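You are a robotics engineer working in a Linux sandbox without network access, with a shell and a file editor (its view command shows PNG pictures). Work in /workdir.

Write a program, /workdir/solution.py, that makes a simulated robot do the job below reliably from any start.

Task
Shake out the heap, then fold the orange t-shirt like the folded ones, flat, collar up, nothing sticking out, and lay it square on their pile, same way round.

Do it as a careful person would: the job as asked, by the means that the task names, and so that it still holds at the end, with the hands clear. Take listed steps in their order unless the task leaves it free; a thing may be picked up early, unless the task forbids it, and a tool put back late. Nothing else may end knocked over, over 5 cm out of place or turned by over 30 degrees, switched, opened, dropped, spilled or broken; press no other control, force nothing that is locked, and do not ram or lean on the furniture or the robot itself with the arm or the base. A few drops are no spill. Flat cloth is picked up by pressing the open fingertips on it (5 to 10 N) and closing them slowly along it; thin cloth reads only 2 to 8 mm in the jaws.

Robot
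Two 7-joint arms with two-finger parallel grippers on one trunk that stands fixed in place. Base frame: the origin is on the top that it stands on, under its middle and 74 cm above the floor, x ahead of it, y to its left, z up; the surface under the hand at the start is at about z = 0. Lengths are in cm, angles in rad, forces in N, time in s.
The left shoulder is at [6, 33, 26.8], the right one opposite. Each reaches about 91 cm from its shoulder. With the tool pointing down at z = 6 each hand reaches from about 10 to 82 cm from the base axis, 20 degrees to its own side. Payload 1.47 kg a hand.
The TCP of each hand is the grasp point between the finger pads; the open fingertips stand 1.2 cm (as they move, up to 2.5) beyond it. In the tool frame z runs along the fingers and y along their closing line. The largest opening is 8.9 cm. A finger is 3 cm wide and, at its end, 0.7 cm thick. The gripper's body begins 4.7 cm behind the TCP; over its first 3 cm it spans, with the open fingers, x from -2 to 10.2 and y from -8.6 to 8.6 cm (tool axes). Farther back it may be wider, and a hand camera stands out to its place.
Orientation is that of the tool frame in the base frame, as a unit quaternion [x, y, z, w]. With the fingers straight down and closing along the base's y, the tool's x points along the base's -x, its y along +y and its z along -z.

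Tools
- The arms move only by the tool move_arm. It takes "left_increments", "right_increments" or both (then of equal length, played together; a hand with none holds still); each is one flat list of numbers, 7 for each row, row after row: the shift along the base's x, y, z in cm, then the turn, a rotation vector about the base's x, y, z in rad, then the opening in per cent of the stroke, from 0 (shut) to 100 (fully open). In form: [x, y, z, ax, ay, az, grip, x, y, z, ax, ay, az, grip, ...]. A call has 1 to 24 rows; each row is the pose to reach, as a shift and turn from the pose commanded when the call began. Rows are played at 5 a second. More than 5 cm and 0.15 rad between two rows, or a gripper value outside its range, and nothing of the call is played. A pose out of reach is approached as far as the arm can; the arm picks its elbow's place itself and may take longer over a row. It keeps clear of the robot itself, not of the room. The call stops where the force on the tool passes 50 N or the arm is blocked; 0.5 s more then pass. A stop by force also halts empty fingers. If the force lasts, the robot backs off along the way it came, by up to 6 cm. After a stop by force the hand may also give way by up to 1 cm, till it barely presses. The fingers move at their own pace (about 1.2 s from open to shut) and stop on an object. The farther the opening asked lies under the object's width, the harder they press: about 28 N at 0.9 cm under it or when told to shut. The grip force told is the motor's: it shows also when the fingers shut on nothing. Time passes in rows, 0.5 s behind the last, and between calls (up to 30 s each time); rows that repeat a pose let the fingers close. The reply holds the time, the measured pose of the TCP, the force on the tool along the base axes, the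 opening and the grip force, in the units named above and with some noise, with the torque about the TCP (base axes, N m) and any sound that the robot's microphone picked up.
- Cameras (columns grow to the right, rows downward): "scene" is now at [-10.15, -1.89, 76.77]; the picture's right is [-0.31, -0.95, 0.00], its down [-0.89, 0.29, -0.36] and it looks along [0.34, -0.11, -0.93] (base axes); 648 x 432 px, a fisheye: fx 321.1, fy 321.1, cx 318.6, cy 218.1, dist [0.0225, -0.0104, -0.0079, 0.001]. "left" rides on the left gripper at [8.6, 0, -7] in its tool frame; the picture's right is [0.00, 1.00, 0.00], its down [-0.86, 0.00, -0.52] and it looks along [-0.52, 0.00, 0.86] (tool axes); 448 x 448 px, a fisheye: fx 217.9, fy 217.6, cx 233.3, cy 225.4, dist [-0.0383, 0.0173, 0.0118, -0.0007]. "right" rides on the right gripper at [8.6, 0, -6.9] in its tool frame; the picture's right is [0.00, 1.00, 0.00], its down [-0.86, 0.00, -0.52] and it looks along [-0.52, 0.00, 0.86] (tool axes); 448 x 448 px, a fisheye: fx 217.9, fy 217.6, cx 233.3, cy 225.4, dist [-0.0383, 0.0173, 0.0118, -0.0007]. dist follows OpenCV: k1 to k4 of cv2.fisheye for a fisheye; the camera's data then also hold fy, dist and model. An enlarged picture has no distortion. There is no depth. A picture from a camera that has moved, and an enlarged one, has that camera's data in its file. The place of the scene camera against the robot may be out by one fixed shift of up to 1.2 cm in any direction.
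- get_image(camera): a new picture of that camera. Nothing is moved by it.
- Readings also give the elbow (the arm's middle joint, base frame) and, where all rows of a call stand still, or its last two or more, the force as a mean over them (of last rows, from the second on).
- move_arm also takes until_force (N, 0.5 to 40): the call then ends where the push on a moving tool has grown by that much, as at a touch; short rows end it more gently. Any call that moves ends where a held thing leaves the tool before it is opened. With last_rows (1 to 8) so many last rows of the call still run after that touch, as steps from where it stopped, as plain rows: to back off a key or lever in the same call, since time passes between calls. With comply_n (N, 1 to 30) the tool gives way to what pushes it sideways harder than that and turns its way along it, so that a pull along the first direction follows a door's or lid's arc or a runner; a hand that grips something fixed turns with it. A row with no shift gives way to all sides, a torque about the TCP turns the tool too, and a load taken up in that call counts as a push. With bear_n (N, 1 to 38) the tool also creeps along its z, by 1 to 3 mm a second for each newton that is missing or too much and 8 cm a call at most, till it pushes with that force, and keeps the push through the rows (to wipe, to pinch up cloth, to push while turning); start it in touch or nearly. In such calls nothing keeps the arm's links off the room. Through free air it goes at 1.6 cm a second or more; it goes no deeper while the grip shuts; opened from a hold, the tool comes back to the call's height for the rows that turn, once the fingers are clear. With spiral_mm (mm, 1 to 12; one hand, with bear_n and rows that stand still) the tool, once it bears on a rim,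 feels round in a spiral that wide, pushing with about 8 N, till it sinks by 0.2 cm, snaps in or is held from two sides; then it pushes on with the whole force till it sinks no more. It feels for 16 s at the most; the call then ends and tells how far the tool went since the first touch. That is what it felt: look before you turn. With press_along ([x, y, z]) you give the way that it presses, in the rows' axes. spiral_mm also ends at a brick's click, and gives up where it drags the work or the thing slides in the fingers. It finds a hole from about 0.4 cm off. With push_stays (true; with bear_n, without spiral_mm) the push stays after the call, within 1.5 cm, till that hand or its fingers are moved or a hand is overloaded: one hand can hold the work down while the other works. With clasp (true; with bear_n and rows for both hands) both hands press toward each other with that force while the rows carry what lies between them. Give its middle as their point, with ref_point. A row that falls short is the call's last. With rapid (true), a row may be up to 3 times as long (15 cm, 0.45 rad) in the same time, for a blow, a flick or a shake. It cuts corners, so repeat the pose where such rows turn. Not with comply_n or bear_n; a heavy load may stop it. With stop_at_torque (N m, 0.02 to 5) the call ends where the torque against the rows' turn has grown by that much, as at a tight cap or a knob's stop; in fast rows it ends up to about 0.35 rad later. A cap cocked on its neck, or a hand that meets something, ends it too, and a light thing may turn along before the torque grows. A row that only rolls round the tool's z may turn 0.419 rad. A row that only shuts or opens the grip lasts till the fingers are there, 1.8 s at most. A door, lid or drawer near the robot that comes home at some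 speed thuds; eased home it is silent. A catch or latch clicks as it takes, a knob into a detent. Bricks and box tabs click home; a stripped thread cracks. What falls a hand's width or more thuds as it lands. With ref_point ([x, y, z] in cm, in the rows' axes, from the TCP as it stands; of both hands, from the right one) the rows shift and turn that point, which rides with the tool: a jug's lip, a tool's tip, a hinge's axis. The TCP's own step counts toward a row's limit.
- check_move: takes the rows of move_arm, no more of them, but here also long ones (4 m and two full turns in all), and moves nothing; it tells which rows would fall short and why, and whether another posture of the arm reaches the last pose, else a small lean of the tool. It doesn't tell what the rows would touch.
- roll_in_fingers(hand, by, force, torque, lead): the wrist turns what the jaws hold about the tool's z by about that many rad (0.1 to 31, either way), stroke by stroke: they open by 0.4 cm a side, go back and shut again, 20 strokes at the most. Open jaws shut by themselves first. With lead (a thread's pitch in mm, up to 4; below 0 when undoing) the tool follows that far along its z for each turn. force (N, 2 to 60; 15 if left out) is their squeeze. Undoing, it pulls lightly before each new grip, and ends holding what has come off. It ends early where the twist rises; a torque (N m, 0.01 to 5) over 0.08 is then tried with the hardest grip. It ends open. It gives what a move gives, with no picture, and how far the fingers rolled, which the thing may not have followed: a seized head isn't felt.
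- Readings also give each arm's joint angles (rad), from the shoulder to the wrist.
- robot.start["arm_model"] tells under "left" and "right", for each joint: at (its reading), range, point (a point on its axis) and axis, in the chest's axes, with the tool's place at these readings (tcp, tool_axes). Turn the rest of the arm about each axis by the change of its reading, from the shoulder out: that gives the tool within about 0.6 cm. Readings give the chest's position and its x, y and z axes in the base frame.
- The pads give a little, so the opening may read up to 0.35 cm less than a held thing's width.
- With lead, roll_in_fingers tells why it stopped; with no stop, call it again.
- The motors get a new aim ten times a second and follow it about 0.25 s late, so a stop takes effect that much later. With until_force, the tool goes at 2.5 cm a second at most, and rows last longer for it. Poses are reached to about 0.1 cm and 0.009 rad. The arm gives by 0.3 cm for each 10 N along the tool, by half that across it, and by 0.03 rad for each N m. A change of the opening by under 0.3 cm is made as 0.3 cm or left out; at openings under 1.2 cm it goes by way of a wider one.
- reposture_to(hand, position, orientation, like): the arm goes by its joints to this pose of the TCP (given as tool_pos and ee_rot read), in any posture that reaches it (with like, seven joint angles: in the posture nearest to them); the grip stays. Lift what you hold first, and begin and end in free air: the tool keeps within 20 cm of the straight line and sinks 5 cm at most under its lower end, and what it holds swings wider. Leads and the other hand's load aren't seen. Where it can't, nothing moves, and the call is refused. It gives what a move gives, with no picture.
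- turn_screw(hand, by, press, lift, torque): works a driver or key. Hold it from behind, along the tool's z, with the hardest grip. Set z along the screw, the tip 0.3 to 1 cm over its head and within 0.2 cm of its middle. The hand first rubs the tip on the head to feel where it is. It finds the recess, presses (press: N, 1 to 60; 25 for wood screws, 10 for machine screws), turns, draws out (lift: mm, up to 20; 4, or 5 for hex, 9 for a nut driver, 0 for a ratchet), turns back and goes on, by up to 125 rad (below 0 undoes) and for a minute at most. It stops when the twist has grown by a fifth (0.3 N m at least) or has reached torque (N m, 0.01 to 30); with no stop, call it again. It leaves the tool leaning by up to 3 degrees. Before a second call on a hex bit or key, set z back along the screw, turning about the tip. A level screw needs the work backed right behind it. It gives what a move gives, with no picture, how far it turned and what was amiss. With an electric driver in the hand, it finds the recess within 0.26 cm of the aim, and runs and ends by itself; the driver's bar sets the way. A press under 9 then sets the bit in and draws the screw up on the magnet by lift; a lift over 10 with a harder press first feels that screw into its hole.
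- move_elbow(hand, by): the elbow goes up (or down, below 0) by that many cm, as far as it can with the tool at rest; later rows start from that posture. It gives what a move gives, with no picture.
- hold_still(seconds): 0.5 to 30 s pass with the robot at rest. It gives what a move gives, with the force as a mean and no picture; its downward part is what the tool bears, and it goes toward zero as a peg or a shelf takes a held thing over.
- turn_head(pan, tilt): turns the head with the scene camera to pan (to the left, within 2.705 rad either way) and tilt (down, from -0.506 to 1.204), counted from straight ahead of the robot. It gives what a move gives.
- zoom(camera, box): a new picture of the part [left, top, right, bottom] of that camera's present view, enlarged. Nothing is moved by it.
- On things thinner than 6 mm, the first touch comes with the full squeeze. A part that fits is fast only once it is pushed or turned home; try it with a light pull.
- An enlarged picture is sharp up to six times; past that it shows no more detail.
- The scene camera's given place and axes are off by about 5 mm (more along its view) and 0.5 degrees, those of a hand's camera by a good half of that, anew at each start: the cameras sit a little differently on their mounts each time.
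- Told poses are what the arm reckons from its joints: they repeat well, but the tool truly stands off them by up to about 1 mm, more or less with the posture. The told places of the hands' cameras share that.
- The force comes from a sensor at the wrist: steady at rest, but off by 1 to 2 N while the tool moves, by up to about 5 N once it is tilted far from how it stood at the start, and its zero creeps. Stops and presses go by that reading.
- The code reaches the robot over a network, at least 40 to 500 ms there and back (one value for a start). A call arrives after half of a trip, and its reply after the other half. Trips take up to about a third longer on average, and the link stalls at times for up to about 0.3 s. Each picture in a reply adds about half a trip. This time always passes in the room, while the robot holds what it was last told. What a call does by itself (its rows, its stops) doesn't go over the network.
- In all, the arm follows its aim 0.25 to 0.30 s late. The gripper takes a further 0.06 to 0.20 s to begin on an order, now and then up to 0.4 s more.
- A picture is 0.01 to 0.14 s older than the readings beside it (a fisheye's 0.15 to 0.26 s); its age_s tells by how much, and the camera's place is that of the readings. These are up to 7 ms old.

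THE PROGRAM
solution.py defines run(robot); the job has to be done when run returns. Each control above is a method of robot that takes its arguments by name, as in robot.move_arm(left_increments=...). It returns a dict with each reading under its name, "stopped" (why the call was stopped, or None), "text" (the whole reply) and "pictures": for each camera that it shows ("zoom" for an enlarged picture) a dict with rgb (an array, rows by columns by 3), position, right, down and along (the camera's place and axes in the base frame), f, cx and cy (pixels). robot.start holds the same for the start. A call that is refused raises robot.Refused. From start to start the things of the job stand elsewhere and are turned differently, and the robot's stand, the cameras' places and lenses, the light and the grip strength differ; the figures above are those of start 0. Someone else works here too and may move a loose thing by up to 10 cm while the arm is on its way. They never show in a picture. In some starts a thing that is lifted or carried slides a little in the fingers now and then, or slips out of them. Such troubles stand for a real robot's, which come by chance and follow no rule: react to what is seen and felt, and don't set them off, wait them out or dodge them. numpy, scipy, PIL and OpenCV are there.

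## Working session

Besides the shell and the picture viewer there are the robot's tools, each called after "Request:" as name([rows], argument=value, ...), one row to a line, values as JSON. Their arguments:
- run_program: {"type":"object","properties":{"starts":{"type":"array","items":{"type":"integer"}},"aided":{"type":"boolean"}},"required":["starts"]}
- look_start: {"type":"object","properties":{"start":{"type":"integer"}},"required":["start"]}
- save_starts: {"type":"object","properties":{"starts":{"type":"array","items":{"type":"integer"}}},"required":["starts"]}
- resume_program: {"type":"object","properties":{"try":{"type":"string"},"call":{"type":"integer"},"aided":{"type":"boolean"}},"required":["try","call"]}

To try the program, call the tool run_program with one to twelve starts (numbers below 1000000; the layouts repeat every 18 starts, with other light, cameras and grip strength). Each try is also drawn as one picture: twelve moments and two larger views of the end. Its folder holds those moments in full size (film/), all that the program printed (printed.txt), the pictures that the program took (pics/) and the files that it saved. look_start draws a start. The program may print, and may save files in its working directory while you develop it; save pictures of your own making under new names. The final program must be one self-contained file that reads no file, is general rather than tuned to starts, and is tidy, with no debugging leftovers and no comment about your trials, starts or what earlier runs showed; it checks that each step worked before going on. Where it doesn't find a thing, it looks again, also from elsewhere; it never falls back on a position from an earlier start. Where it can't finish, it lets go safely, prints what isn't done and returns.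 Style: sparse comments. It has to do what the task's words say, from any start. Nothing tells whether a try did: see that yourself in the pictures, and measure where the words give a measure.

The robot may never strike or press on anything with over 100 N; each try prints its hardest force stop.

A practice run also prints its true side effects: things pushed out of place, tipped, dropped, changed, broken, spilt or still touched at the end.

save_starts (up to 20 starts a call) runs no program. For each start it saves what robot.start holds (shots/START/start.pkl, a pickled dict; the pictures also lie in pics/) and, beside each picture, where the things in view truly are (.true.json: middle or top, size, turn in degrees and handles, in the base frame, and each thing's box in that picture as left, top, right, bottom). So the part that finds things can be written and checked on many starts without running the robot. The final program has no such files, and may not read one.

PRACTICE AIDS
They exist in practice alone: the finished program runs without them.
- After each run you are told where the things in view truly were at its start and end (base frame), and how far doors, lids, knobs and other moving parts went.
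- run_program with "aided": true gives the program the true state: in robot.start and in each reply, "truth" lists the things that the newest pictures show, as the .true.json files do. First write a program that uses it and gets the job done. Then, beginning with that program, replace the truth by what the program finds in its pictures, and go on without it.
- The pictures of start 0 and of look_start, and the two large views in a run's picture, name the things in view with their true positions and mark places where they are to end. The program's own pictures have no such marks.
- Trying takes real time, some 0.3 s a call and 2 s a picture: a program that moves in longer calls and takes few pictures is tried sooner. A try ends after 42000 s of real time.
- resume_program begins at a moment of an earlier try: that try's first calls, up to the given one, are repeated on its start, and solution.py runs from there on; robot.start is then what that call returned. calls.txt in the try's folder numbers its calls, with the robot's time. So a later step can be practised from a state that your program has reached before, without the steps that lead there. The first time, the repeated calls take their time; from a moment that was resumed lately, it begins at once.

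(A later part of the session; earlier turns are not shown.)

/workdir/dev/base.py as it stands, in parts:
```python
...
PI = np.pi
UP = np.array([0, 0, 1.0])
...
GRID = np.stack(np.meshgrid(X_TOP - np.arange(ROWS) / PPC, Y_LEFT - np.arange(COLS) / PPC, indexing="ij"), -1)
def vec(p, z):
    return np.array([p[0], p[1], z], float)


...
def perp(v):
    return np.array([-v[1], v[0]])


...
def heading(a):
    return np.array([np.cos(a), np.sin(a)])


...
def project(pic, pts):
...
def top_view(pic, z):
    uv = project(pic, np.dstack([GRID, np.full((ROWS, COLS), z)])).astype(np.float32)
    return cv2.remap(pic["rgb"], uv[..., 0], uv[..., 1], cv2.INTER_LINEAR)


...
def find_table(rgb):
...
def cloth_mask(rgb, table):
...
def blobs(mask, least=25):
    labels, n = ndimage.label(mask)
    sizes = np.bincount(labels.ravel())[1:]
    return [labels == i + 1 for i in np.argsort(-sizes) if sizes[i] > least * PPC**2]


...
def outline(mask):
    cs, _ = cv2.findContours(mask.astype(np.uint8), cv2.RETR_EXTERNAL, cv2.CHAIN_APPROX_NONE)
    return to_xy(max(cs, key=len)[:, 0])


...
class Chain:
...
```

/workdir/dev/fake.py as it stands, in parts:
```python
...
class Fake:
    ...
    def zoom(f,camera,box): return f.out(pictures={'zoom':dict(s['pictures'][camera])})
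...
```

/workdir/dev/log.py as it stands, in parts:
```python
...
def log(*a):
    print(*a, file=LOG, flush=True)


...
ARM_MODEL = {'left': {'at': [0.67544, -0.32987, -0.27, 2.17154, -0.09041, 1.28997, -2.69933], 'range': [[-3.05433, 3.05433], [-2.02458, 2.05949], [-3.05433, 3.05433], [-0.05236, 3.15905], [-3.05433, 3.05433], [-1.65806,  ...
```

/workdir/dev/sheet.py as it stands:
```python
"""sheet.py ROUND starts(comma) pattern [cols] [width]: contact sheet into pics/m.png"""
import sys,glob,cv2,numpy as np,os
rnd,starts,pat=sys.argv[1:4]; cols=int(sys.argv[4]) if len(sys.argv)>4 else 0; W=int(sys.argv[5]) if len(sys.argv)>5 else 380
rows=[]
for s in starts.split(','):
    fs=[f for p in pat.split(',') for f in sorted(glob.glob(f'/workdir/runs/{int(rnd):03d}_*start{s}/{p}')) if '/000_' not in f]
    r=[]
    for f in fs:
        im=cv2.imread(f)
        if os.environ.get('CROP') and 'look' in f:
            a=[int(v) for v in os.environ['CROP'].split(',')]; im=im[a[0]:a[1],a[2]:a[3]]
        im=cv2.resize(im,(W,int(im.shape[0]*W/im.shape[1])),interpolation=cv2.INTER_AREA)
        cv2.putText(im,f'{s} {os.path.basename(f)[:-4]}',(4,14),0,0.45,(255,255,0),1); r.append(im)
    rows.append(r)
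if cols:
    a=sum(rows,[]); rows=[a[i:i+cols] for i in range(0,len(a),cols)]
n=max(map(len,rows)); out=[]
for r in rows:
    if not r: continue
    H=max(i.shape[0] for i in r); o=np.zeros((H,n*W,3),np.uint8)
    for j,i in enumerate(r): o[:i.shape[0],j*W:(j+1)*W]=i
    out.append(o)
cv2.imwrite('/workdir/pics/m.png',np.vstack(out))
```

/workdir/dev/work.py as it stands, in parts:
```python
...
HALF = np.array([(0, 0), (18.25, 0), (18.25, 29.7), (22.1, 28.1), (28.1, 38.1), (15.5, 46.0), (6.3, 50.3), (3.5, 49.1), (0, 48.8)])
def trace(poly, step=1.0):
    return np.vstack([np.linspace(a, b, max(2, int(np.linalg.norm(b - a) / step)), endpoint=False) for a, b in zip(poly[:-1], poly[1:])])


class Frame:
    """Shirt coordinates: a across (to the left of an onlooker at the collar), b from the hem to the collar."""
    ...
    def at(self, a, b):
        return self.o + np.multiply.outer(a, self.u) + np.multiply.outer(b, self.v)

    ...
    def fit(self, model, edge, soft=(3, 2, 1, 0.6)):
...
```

View /workdir/pics/m2.png

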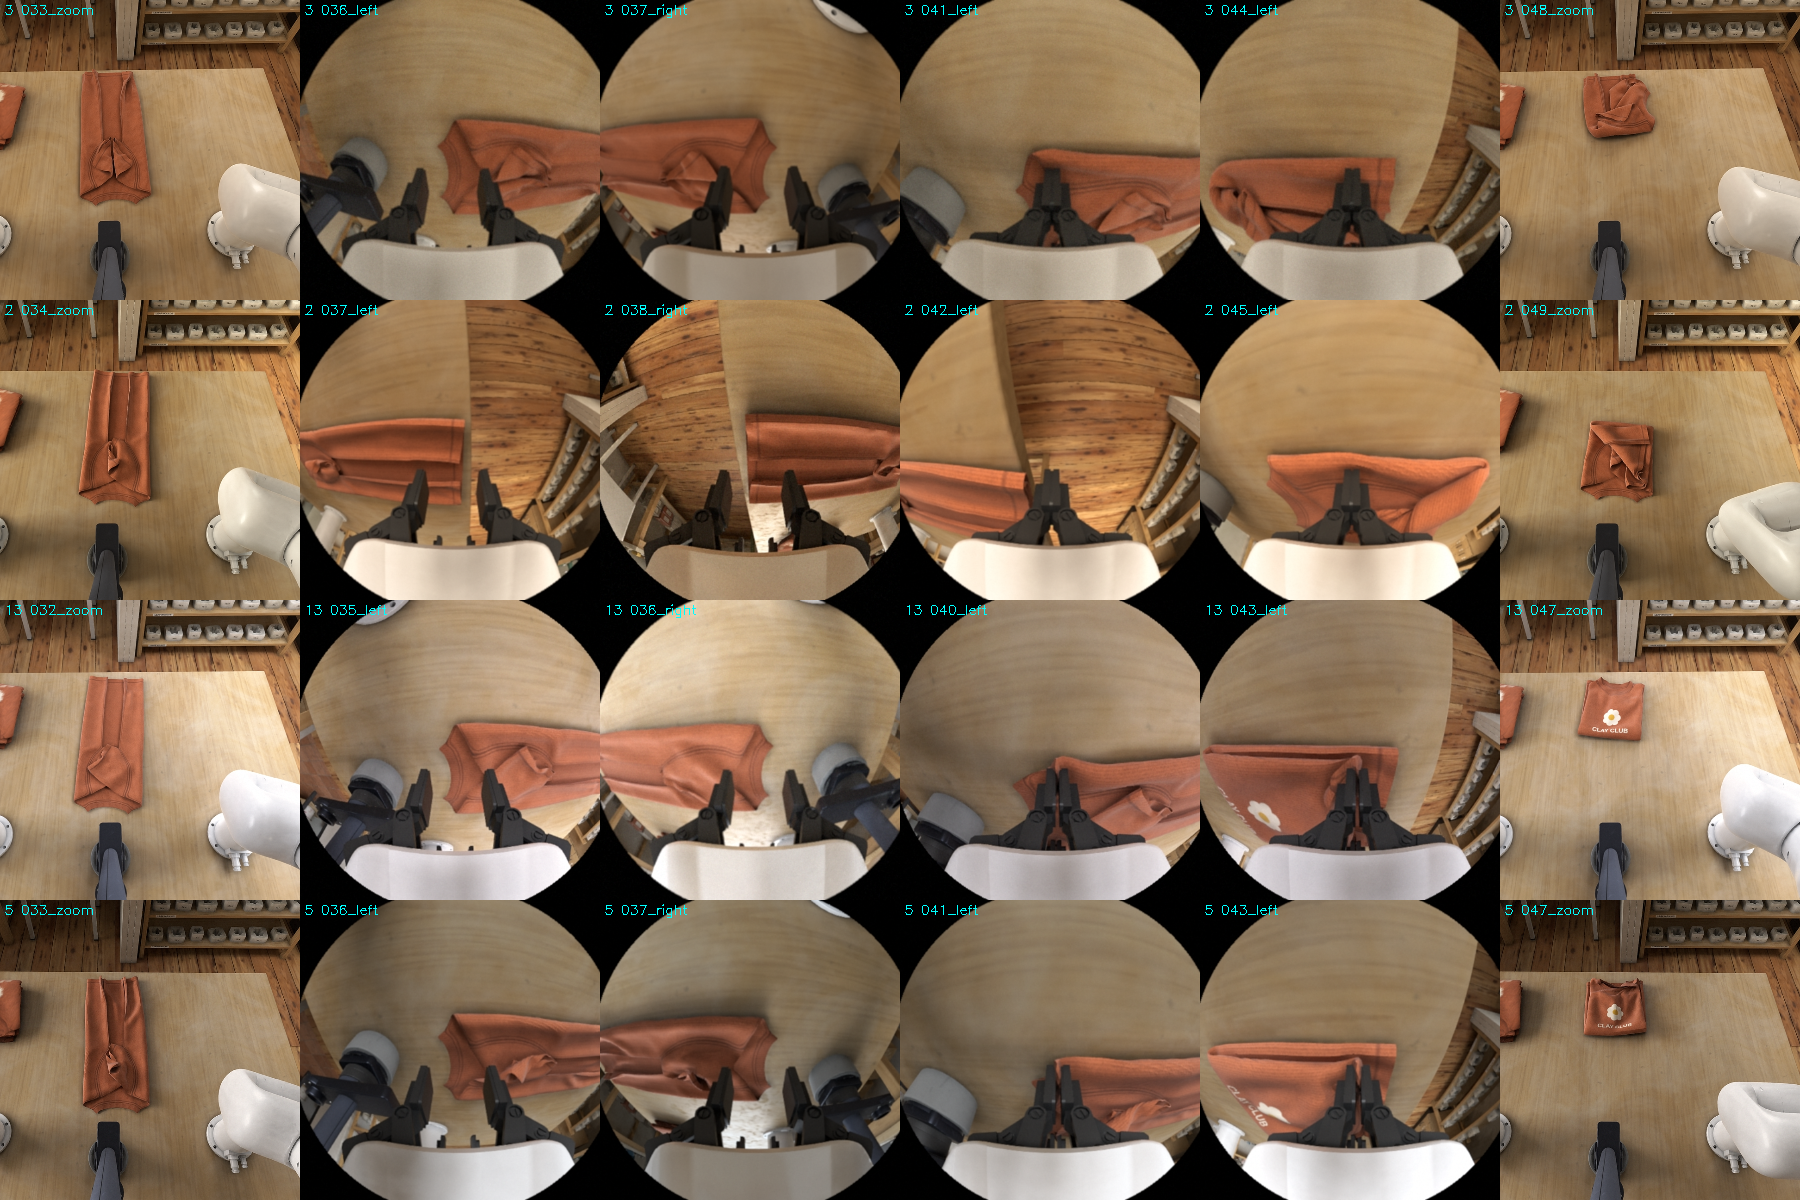

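```bash
cd /workdir; cut -c1-230 runs/007_start1/log.txt | sed -n 6,70p; python3 dev/sheet.py 7 1,4,6,10,28 'pics/0[1-9]*scene.png' 0 560
```

```text
#5 look:zoom t=8.7 (+0.0, real 6/53) 
look start 303 {'top_z': 12.8, 'own_corners': [[43.3, -23.4, 0.2], [35.4, -25.4, 0.2], [33.5, -13.2, 0.1], [41.2, -30.3, 0.4]], 'lies_open': 0.17, 'neck': [27.3, -17.4, 0.1]}
lean {'right': array([ 2.04715371e-16, -5.15984891e-16,  0.00000000e+00])}
#6 approach:move_arm t=12.4 (+3.7, real 45/98) | l [29.0, 46.0, 30.5] F[0, 0, 0] o8.87 g0 j3=-0.0 | r [33.7, -14.4, 12.6] F[0, 0, 0] o5.31 g0 j3=0.7 
#7 hand_view:get_image t=12.4 (+0.0, real 38/136) 
offset right [-1.2  0. ] 0.86
#8 approach:move_arm t=14.9 (+2.5, real 123/258) | l [29.0, 46.0, 30.5] F[-1, 0, 0] o8.87 g0 j3=-0.0 | r [32.6, -14.4, 3.8] F[0, 0, 4] o5.37 g0 j3=0.9 
#9 pinch:move_arm t=22.4 (+7.5, real 421/680) | l [29.0, 46.0, 30.5] F[-1, 0, 0] o8.87 g0 j3=-0.0 | r [32.7, -14.4, 3.2] F[0, -1, 7] o0.29 g3 j3=0.9 
#10 hang_and_lay:move_arm t=24.7 (+2.3, real 99/779) | l [29.0, 46.0, 30.5] F[0, 0, 0] o8.87 g0 j3=-0.0 | r [32.6, -14.5, 18.0] F[0, 0, 0] o0.2 g28 j3=0.6 
#11 hang_and_lay:move_arm t=27.9 (+3.2, real 97/876) | l [29.0, 46.0, 30.5] F[0, 0, 0] o8.87 g0 j3=-0.0 | r [38.2, -7.5, 66.7] F[0, 0, -1] o0.2 g27 j3=0.3 
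#12 hang_and_lay:move_arm t=31.9 (+4.0, real 138/1014) | l [29.0, 46.0, 30.5] F[0, 0, 0] o8.87 g0 j3=-0.0 | r [38.1, -7.5, 66.9] F[0, 0, -1] o0.2 g28 j3=0.3 
#13 hang_and_lay:get_image t=31.9 (+0.0, real 20/1034) 
#14 hang_and_lay:move_arm t=37.5 (+5.6, real 186/1220) | l [29.0, 46.0, 30.5] F[0, 0, 0] o8.87 g0 j3=-0.0 | r [40.1, -51.9, 4.5] F[0, 0, 0] o0.2 g28 j3=-0.1 
#15 heap:move_arm t=40.8 (+3.3, real 88/1307) | l [29.0, 46.0, 30.5] F[0, 0, 0] o8.87 g0 j3=-0.0 | r [40.0, -52.0, 10.4] F[0, 0, 0] o4.47 g0 j3=-0.2 
#16 park:move_arm t=42.5 (+1.7, real 7/1314) | l [29.0, 46.0, 30.5] F[0, 0, 0] o8.87 g0 j3=-0.0 | r [29.0, -46.0, 30.6] F[0, 0, 0] o4.47 g0 j3=-0.1 
#17 look:zoom t=42.5 (+0.0, real 5/1319) 
look lay1 687 {'top_z': 7.3, 'own_corners': [[42.1, -33.6, 4.7], [40.1, -38.6, 7.2], [34.9, -45.4, 0.1], [50.4, -15.6, 0.6]], 'lies_open': 0.36, 'neck': [36.6, -24.8, 2.0]}
lean {'right': array([-3.70569489e-16, -4.13312285e-16,  0.00000000e+00])}
#18 approach:move_arm t=45.5 (+3.0, real 9/1328) | l [29.0, 46.0, 30.5] F[0, 0, 0] o8.87 g0 j3=-0.0 | r [50.2, -17.4, 12.4] F[0, 0, 0] o4.09 g0 j3=0.6 
#19 hand_view:get_image t=45.5 (+0.0, real 3/1331) 
offset right [-1.   0.4] 0.9
#20 approach:move_arm t=47.7 (+2.2, real 14/1345) | l [29.0, 46.0, 30.5] F[0, 0, 0] o8.87 g0 j3=-0.0 | r [49.3, -17.0, 3.9] F[0, 0, 0] o4.09 g0 j3=0.5 
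#21 pinch:move_arm t=52.0 (+4.3, real 142/1487) | l [29.0, 46.0, 30.5] F[0, 0, 0] o8.87 g0 j3=-0.0 | r [49.4, -17.0, 2.7] F[0, -1, 8] o0.35 g28 j3=0.5 
#22 hang_and_lay:move_arm t=53.9 (+1.9, real 77/1563) | l [29.0, 46.0, 30.5] F[0, 0, 0] o8.87 g0 j3=-0.0 | r [49.2, -17.0, 17.4] F[0, 0, 0] o0.35 g28 j3=0.6 
#23 hang_and_lay:move_arm t=57.1 (+3.2, real 165/1728) | l [29.0, 46.0, 30.5] F[0, 0, 0] o8.87 g0 j3=-0.0 | r [38.2, -7.5, 66.8] F[0, 0, -1] o0.32 g28 j3=0.2 
#24 hang_and_lay:move_arm t=60.4 (+3.3, real 165/1893) | l [29.0, 46.0, 30.5] F[0, 0, 0] o8.87 g0 j3=-0.0 | r [38.1, -7.5, 66.8] F[0, 0, -1] o0.32 g28 j3=0.2 
#25 hang_and_lay:get_image t=60.4 (+0.0, real 28/1921) 
#26 hang_and_lay:move_arm t=65.9 (+5.5, real 315/2236) | l [29.0, 46.0, 30.5] F[0, 0, 0] o8.87 g0 j3=-0.0 | r [40.1, -51.9, 4.6] F[0, 0, 0] o0.32 g27 j3=-0.3 
#27 look:zoom t=65.9 (+0.0, real 35/2271) 
look lay2 741 {'top_z': 5.7, 'own_corners': [[35.2, -23.0, 1.7], [42.7, -18.1, 0.1], [40.0, -8.3, 0.2], [39.9, -51.4, 1.2]], 'lies_open': 0.38, 'neck': [36.8, -28.4, 2.6]}
lean {'left': array([ 2.68208308e-16, -4.86017586e-16,  0.00000000e+00])}
#28 approach:move_arm t=69.8 (+3.9, real 226/2497) | l [39.5, -9.9, 12.5] F[0, 0, 0] o4.0 g0 j3=2.1 | r [40.1, -51.9, 4.6] F[0, 0, 0] o0.32 g28 j3=-0.3 
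#29 hand_view:get_image t=69.8 (+0.0, real 24/2521) 
offset left [ 0.  -0.4] 0.88
#30 approach:move_arm t=72.0 (+2.2, real 140/2662) | l [39.7, -10.3, 3.8] F[0, 0, 0] o4.0 g0 j3=2.2 | r [40.1, -51.9, 4.6] F[0, 0, 0] o0.32 g28 j3=-0.3 
#31 pinch:move_arm t=79.5 (+7.5, real 559/3220) | l [39.8, -10.5, 2.8] F[1, -2, 6] o0.67 g7 j3=2.3 | r [40.1, -51.9, 4.6] F[0, 0, 0] o0.32 g28 j3=-0.3 
span 41.35435802563134
#32 heap:move_arm t=82.2 (+2.7, real 129/3350) | l [29.9, -6.1, 43.0] F[0, 0, -1] o0.64 g6 j3=1.7 | r [30.0, -43.7, 43.5] F[0, 0, 0] o0.32 g28 j3=-0.1 
#33 heap:move_arm t=85.2 (+3.0, real 115/3465) | l [29.9, -2.1, 43.0] F[0, -3, 0] o0.64 g7 j3=2.1 | r [30.0, -47.7, 43.5] F[0, 2, 0] o0.32 g28 j3=-0.2 stopped in row 10 (right hand): the force on the tool changed by as much as was
#34 heap:move_arm t=88.9 (+3.7, real 329/3794) | l [29.8, -2.5, 43.0] F[0, -2, -1] o0.64 g7 j3=2.1 | r [30.0, -47.2, 43.5] F[0, 2, 0] o0.32 g28 j3=-0.2 
#35 heap:get_image t=88.9 (+0.0, real 26/3820) 
#36 heap:move_arm t=94.1 (+5.2, real 318/4138) | l [58.9, -2.6, 4.5] F[-1, -2, 0] o0.64 g7 j3=0.8 | r [58.9, -47.3, 4.5] F[0, 2, 0] o0.32 g28 j3=-0.2 
#37 heap:move_arm t=97.1 (+3.0, real 73/4212) | l [59.0, -2.6, 10.5] F[0, 0, 0] o4.44 g0 j3=0.8 | r [58.9, -47.3, 10.5] F[0, 0, 0] o4.44 g0 j3=-0.2 
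#38 park:move_arm t=100.0 (+2.9, real 11/4222) | l [29.0, 45.9, 30.6] F[0, 0, 0] o4.44 g0 j3=0.2 | r [29.0, -46.0, 30.4] F[0, 0, 0] o4.44 g0 j3=-0.2 
#39 look:zoom t=100.0 (+0.0, real 3/4226) 
look diag 1153 {'top_z': 3.2, 'own_corners': [[40.8, -40.5, 0.2], [28.5, -9.3, 0.1], [60.6, 0.4, 0.4], [60.1, -44.9, 1.9]], 'lies_open': 0.66, 'neck': [53.3, -21.9, 0.6]}
```

View /workdir/pics/m.png

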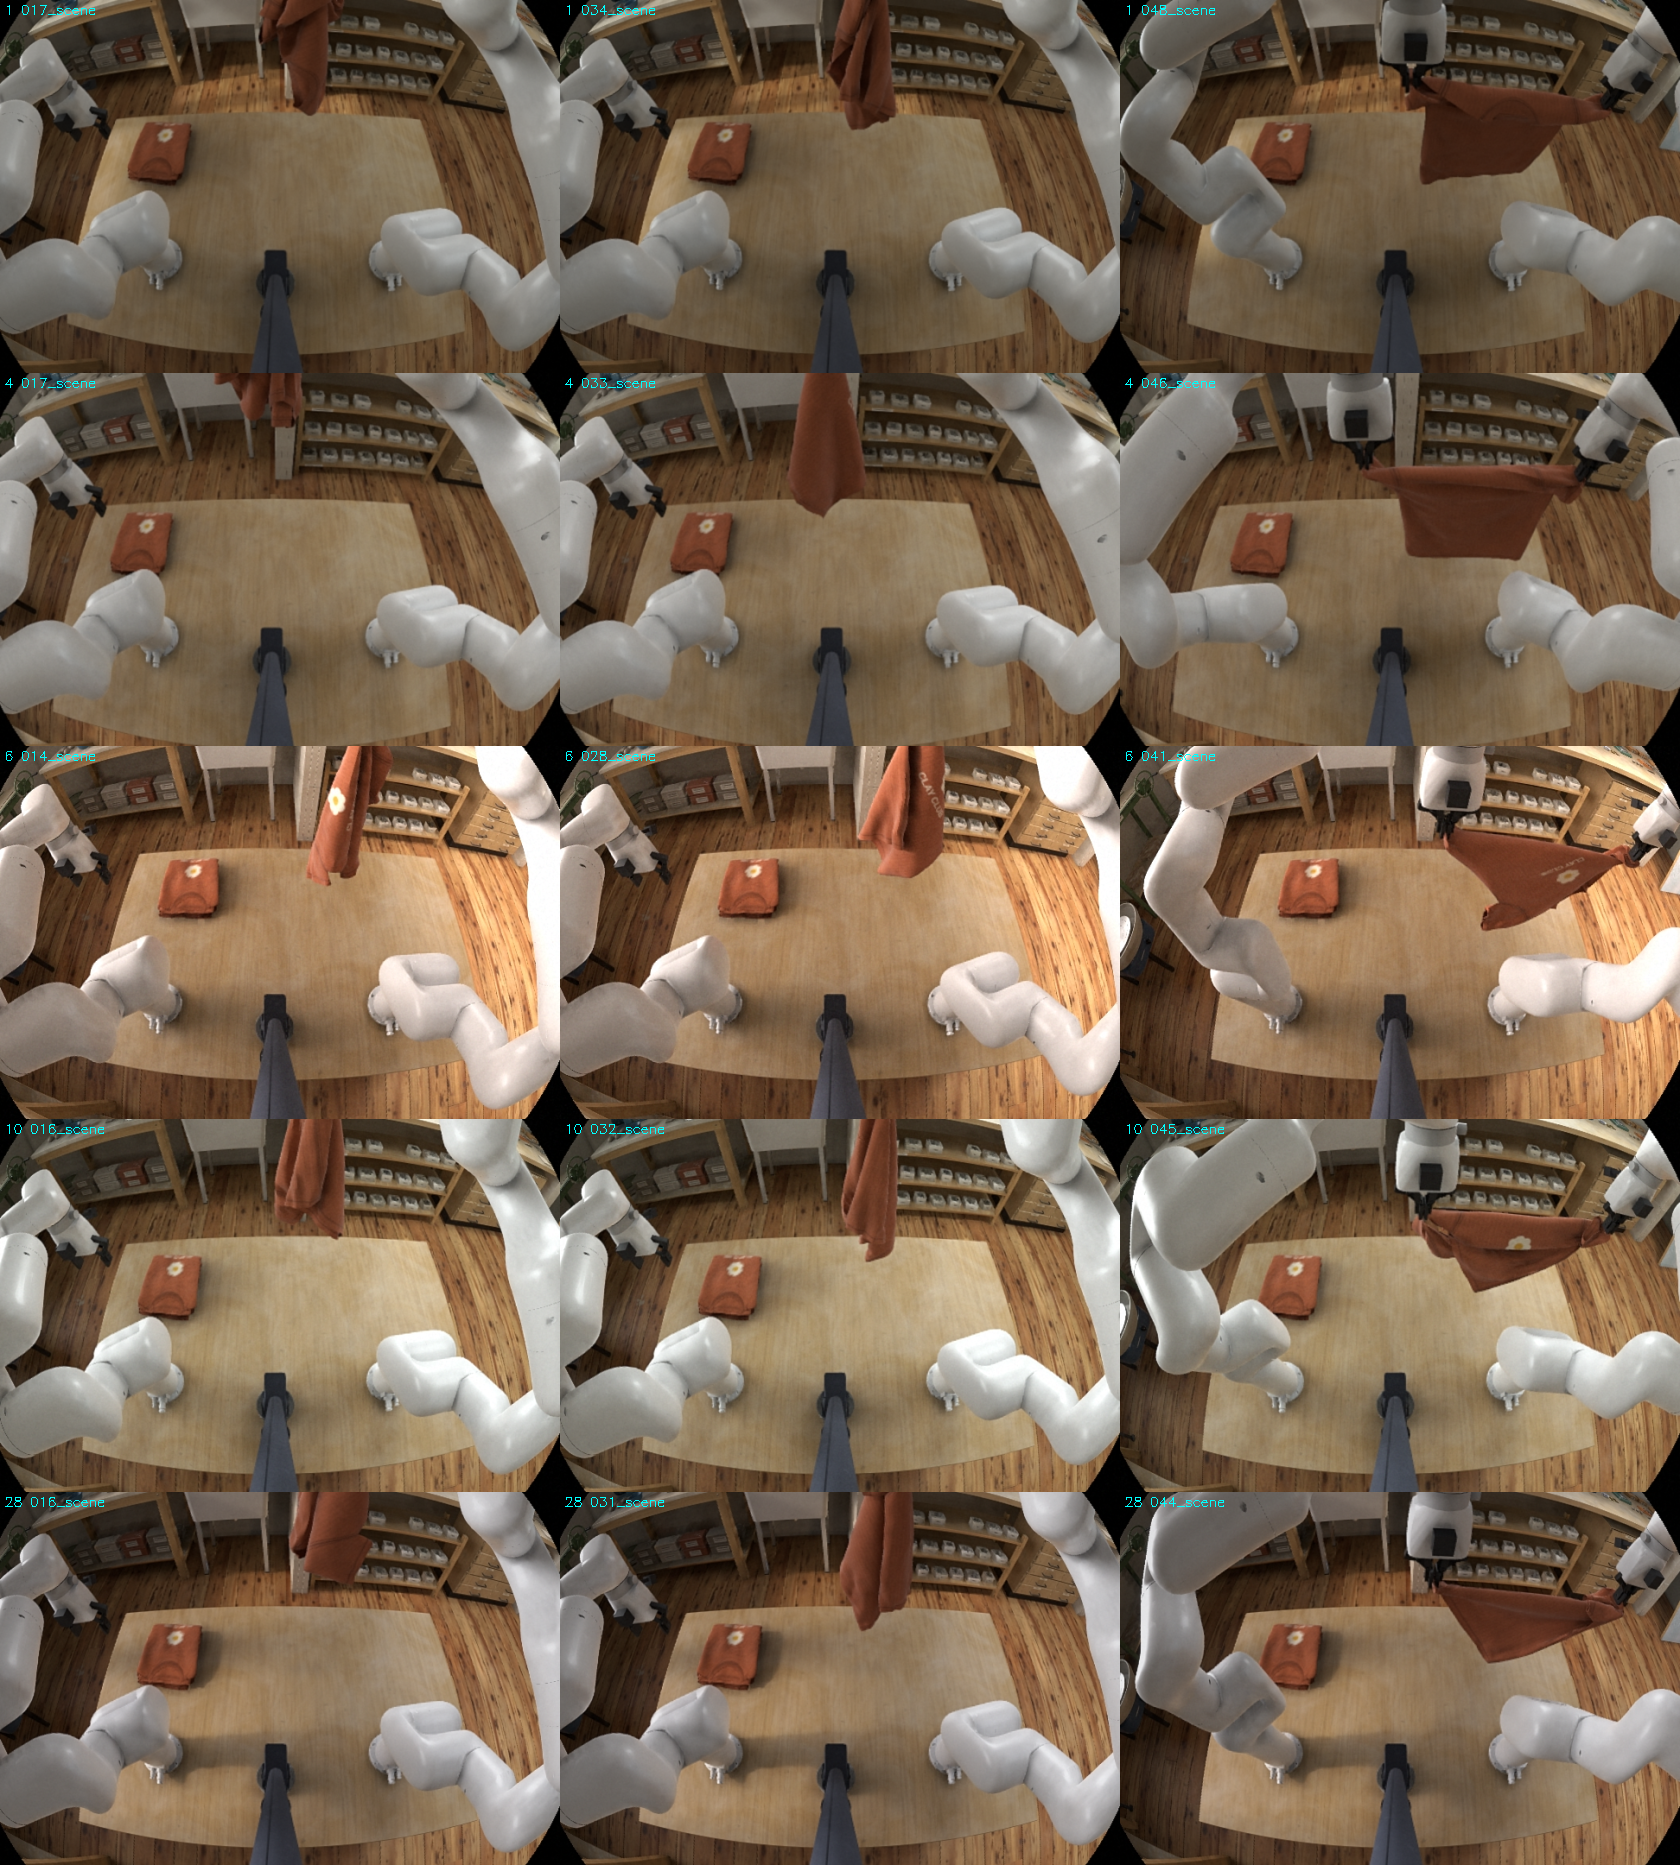

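```bash
cd /workdir; python3 - <<'E'
import cv2,numpy as np,glob,json
fs=[sorted(glob.glob(f'runs/007_start{s}/pics/*zoom.png'))[-1] for s in (1,4,10,28)]
ims=[cv2.imread(f) for f in fs]
print([i.shape for i in ims], json.load(open(fs[0][:-4]+'.json')))
out=[cv2.resize(i[i.shape[0]//8:i.shape[0]*6//8, i.shape[1]*3//8:],None,fx=2,fy=2,interpolation=cv2.INTER_CUBIC) for i in ims]
h=min(o.shape[0] for o in out); w=min(o.shape[1] for o in out)
out=[o[:h,:w] for o in out]
cv2.imwrite('pics/m.png',np.vstack([np.hstack(out[:2]),np.hstack(out[2:])]))
E
```

```text
[(648, 648, 3), (648, 648, 3), (648, 648, 3), (648, 648, 3)] {'position': [-8.97, 0.0, 77.44], 'right': [0.0003, -1.0, 0.0], 'down': [-0.8902, -0.0003, -0.4555], 'along': [0.4555, 0.0002, -0.8902], 'f': 590.1, 'cx': 235.8, 'cy': 328.6, 'age_s': 0.191}
```

View /workdir/pics/m.png

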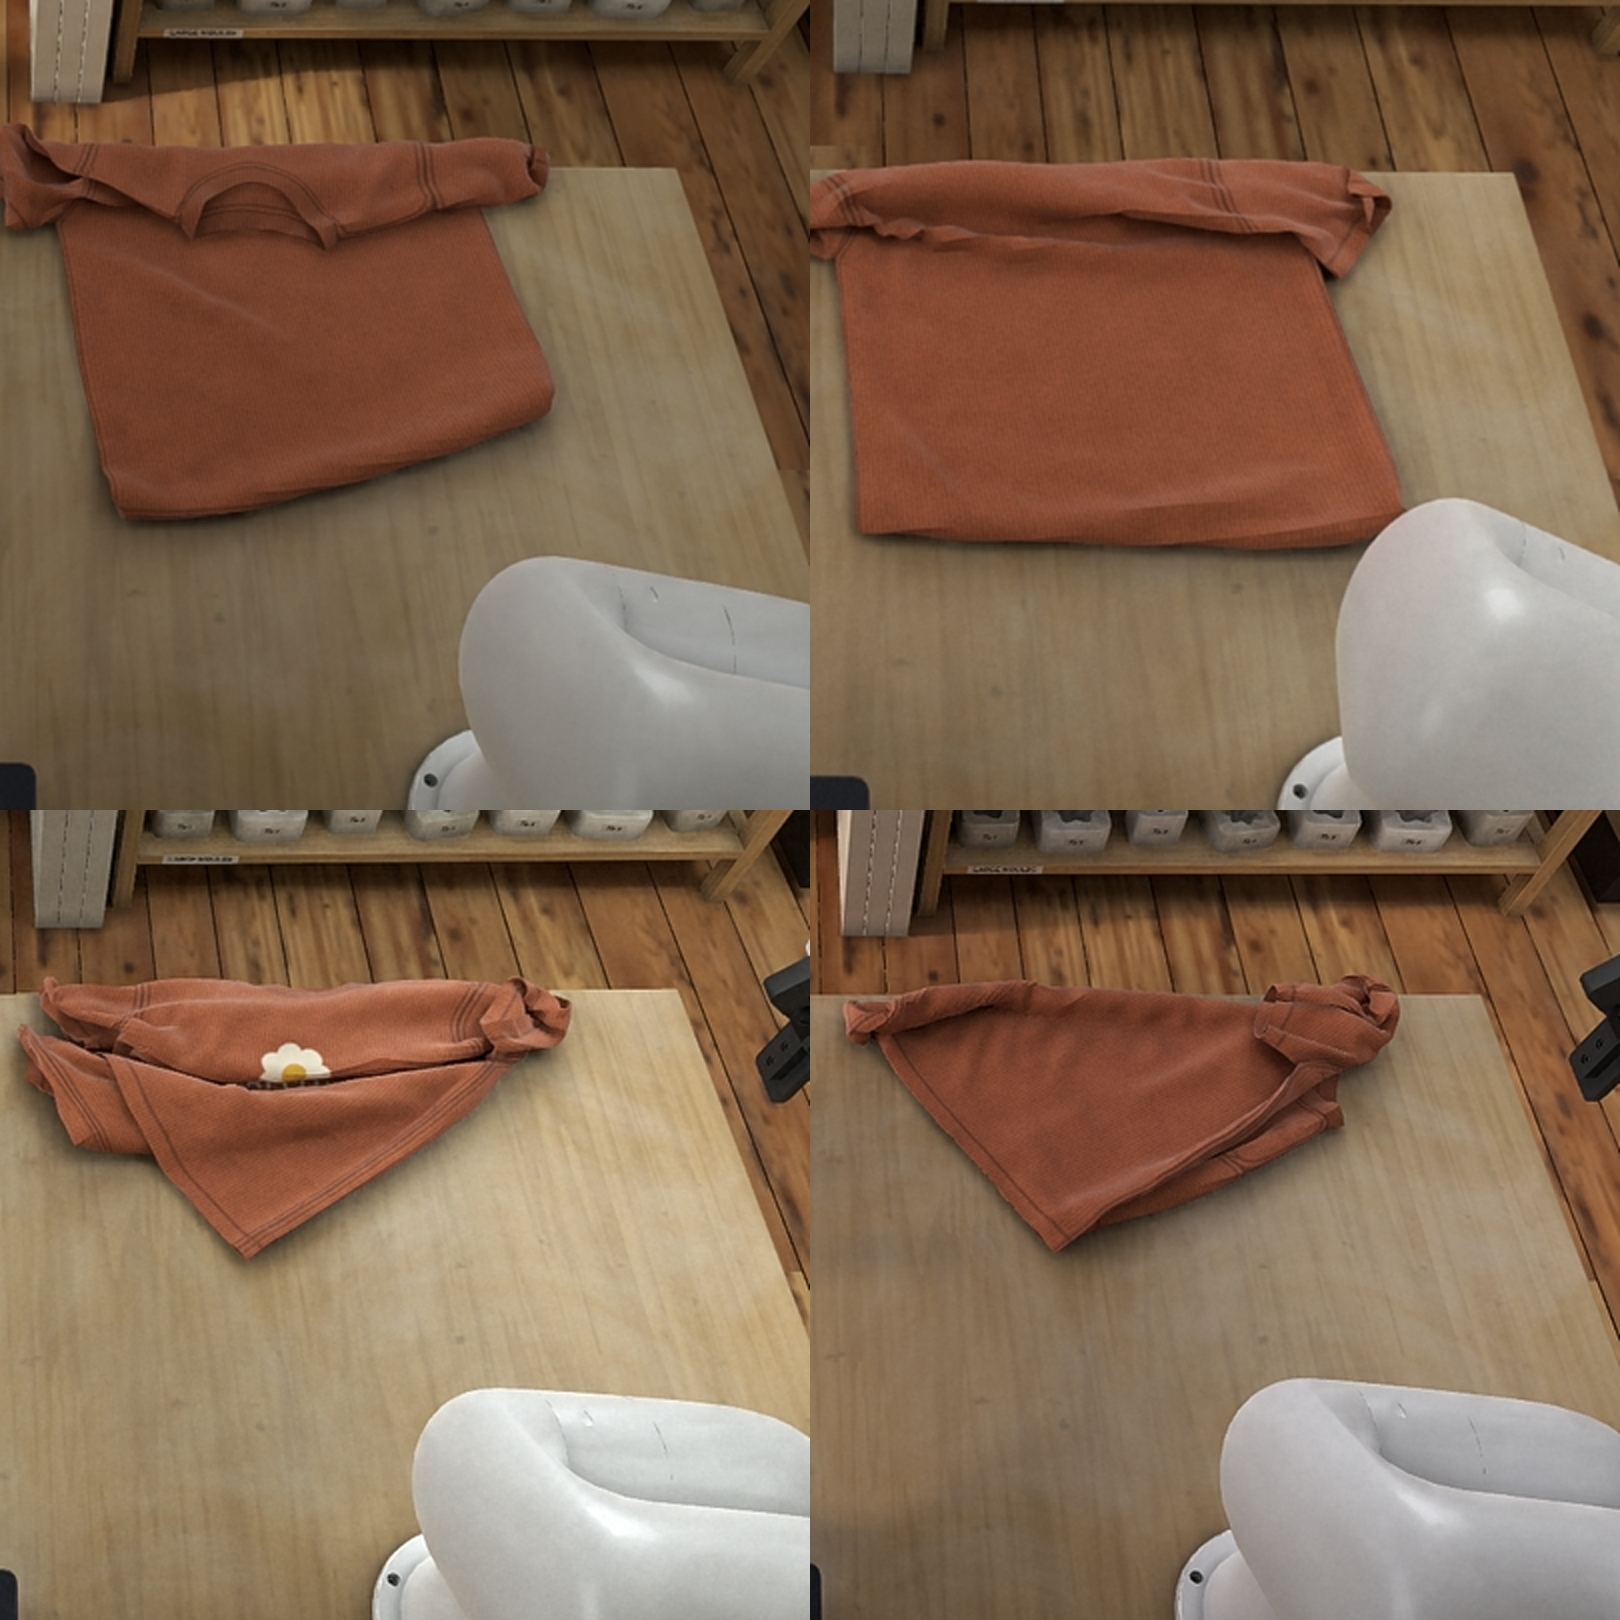

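```bash
cd /workdir; cat dev/fake.py | head -80; cat > dev/t3.py <<'E'
import sys,glob,json,os
os.chdir('/tmp')
exec(open('/workdir/dev/base.py').read()); exec(open('/workdir/dev/log.py').read()); exec(open('/workdir/dev/work.py').read())
def load(f):
    p=json.load(open(f[:-4]+'.json')); p['rgb']=cv2.imread(f)[...,::-1].copy(); return p
np.set_printoptions(precision=1,suppress=True,linewidth=200)
for s in (13,2,9,12):
    fs=sorted(glob.glob(f'/workdir/runs/007_start{s}/pics/*.png'))
    sc=load([f for f in fs if 'scene' in f][1]); z=load([f for f in fs if 'zoom' in f][0])
    inset=find_table(top_view(sc,0))[0]
    m=blobs(cloth_mask(top_view(z,.4),inset>.4)[0])[0]
    full=trace(np.vstack([HALF,HALF[::-1][1:]*[-1,1]]))
    f,d=Frame(GRID[m].mean(0)+[26,0],PI).fit(full,outline(m))
    g=np.log(z['rgb'][...,0].astype(np.float32)+5)
    t=np.arange(0,3,.15)
    for name,a,b in (('hem',np.linspace(4,14,30)[:,None]+0*t,t+0*np.ones((30,1))),('side',18.25-t+0*np.ones((30,1)),np.linspace(4,14,30)[:,None]+0*t)):
        p=f.at(a,b); uv=project(z,np.dstack([p,np.full(a.shape,.4)])).astype(np.float32)
        v=cv2.remap(g,uv[...,0],uv[...,1],cv2.INTER_LINEAR).mean(0); print(s,name,100*(v-np.median(v)))
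ch=Chain(ARM_MODEL['right'],np.array([0,0,26.81]))
P={0:(45.2,37.6,78),3:(46.5,38.9,80),4:(37.2,43.6,89),5:(47.3,39.7,93),7:(45.3,38.7,100),13:(46.6,39.8,83),15:(47,37.6,98),16:(42.9,41.7,91)}
for k,(x,y,t) in P.items():
    n=heading(np.radians(t-90)); out=[]
    for a in (.2,.35,.5):
      for b in (.5,.9,1.2):
        R=Rot.from_rotvec(vec(-perp(n)*b,0))*Rot.from_rotvec(vec(n*a,0)); ax=R.apply(UP)
        def sl(e):
            p=vec(np.array([x,y])+n*(12.2+e)-perp(n)*8,27); d=p+27.2*ax-ch.point[0]; al=d@ax
            return 63-np.hypot(al,np.linalg.norm(d-al*ax)-7.6)
        out.append(max([e for e in np.arange(-20,12,.5) if sl(e)>0]+[-99]))
    print(k,out)
E
python3 dev/t3.py
```

```text
"""Dry run: a stand-in robot that checks row limits and reach, with still pictures."""
import sys, pickle, json, os, importlib.util, numpy as np
from scipy.spatial.transform import Rotation as Rot
k=int(sys.argv[1]); os.makedirs(f'/tmp/dry_start{k}',exist_ok=True)
s=pickle.load(open(f'/workdir/shots/{k}/start.pkl','rb')); s['truth']=json.load(open(f'/workdir/shots/{k}/pics/000_scene.true.json'))['things']
os.chdir(f'/tmp/dry_start{k}')
spec=importlib.util.spec_from_file_location('sol','/workdir/solution.py'); S=importlib.util.module_from_spec(spec); spec.loader.exec_module(S)
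class Fake:
    class Refused(Exception): pass
    def __init__(f):
        f.start=s; f.s={a:b for a,b in s.items() if a!='pictures'}; f.s['text']=''
        f.ch={h:S.Chain(s['arm_model'][h],np.array(s['chest position'])) for h in S.HANDS}
    def out(f,**k): return {**f.s,'pictures':{},**k}
    def turn_head(f,**k): return f.out()
    def hold_still(f,**k): return f.out()
    def get_image(f,camera): return f.out(pictures={camera:dict(s['pictures'][camera])})
    def zoom(f,camera,box): return f.out(pictures={'zoom':dict(s['pictures'][camera])})
    def put(f,h,p,r,q):
        q,e=f.ch[h].solve(np.array(p),r,q)
        f.s[h+'_tool_pos']=list(p); f.s[h+'_ee_rot']=list(r.as_quat()); f.s[h+'_joint angles']=list(q); return e
    def reposture_to(f,hand,position,orientation,like):
        f.put(hand,position,Rot.from_quat(orientation),like); return f.out()
    def move_arm(f,rapid=False,**k):
        t=''
        for h in S.HANDS:
            if h+'_increments' not in k: continue
            rows=np.array(k[h+'_increments']).reshape(-1,7); assert len(rows)<=24
            p0,r0=np.array(f.s[h+'_tool_pos']),Rot.from_quat(f.s[h+'_ee_rot']); pp,pr=np.zeros(3),Rot.identity()
            for i,w in enumerate(rows):
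                r=Rot.from_rotvec(w[3:6]); m=3 if rapid else 1
                assert np.linalg.norm(w[:3]-pp)<=5*m and (r*pr.inv()).magnitude()<=0.15*m and 0<=w[6]<=100,(h,i,w)
                pp,pr=w[:3],r
                e=f.put(h,p0+w[:3],r*r0,f.s[h+'_joint angles'])
                if e>0.5: t=f'REACH {h} row {i} err {e:.1f} q {np.round(f.s[h+"_joint angles"],1)}'
            f.s[h+'_opening']=max(0.3,round(w[6]*0.0888,2))
        f.s['clock']+=0.2*len(rows)+0.6
        return f.out(text=t)
S.run(Fake())
13 hem [ -5.2  -3.4  -1.3  -0.7  -0.1   0.4   0.7   0.1  -3.6 -10.2 -12.7  -6.6  -0.4   1.8   2.3   2.6   2.7   2.7   2.6   2.7]
13 side [-8.5 -8.7 -2.   4.2  4.7  2.6  3.6  2.1  0.7  1.1 -1.  -0.5 -1.  -0.7 -1.9 -1.4  0.  -0.   1.3  0.5]
2 hem [ -4.2  -1.5  -0.1  -0.2   0.1   0.5   0.6  -0.4  -5.6 -13.5 -14.1  -6.5  -0.5   0.8   0.9   1.1   1.    0.8   0.9   1. ]
2 side [ 4.9  6.7 13.3 14.7 10.8  9.5  8.2  3.9  3.5 -0.  -1.9 -2.2 -3.5 -3.5 -5.1 -2.7 -2.9 -0.8 -0.4  0. ]
9 hem [ -4.2  -2.7  -0.8  -0.2  -0.1   0.3   0.7   0.1  -3.8 -10.8 -13.1  -7.6  -1.1   1.5   2.    2.4   2.4   1.8   1.6   1.7]
9 side [-3.  -1.5  5.   8.6  7.1  5.7  6.   2.9  2.3  1.1 -0.9 -1.1 -2.1 -2.  -3.3 -1.8 -1.2 -0.4  0.4  0.4]
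12 hem [ -4.6  -1.7  -0.7  -0.3   0.2   0.8   0.9  -1.   -7.3 -13.3 -11.9  -4.6  -0.2   0.3   0.5   0.5   0.4   0.5   0.4   0.2]
12 side [ 1.4  4.8 11.5 12.6  8.8  8.   6.   2.6  1.8 -1.4 -2.7 -3.3 -3.9 -4.6 -5.3 -2.8 -2.8 -0.7 -0.8  0.7]
0 [np.float64(-4.5), np.float64(9.0), np.float64(11.5), np.float64(5.5), np.float64(11.5), np.float64(11.5), np.float64(11.5), np.float64(11.5), np.float64(11.5)]
3 [np.float64(-10.5), np.float64(3.5), np.float64(9.5), np.float64(0.5), np.float64(10.5), np.float64(11.5), np.float64(6.5), np.float64(11.5), np.float64(11.5)]
4 [np.float64(-10.5), np.float64(3.0), np.float64(8.5), np.float64(-0.5), np.float64(9.0), np.float64(11.5), np.float64(5.5), np.float64(11.5), np.float64(11.5)]
5 [np.float64(-10.5), np.float64(0.0), np.float64(4.5), np.float64(-5.0), np.float64(3.5), np.float64(7.5), np.float64(-1.0), np.float64(6.0), np.float64(8.5)]
7 [np.float64(-7.5), np.float64(2.0), np.float64(6.0), np.float64(-3.5), np.float64(4.5), np.float64(8.0), np.float64(-1.0), np.float64(6.0), np.float64(8.5)]
13 [np.float64(-12.0), np.float64(1.0), np.float64(7.0), np.float64(-2.5), np.float64(7.5), np.float64(11.5), np.float64(3.5), np.float64(11.5), np.float64(11.5)]
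15 [np.float64(-7.5), np.float64(2.5), np.float64(6.5), np.float64(-3.5), np.float64(5.0), np.float64(8.0), np.float64(-0.5), np.float64(6.5), np.float64(9.0)]
16 [np.float64(-10.5), np.float64(1.0), np.float64(6.0), np.float64(-3.5), np.float64(6.0), np.float64(9.5), np.float64(1.5), np.float64(9.0), np.float64(11.5)]
```

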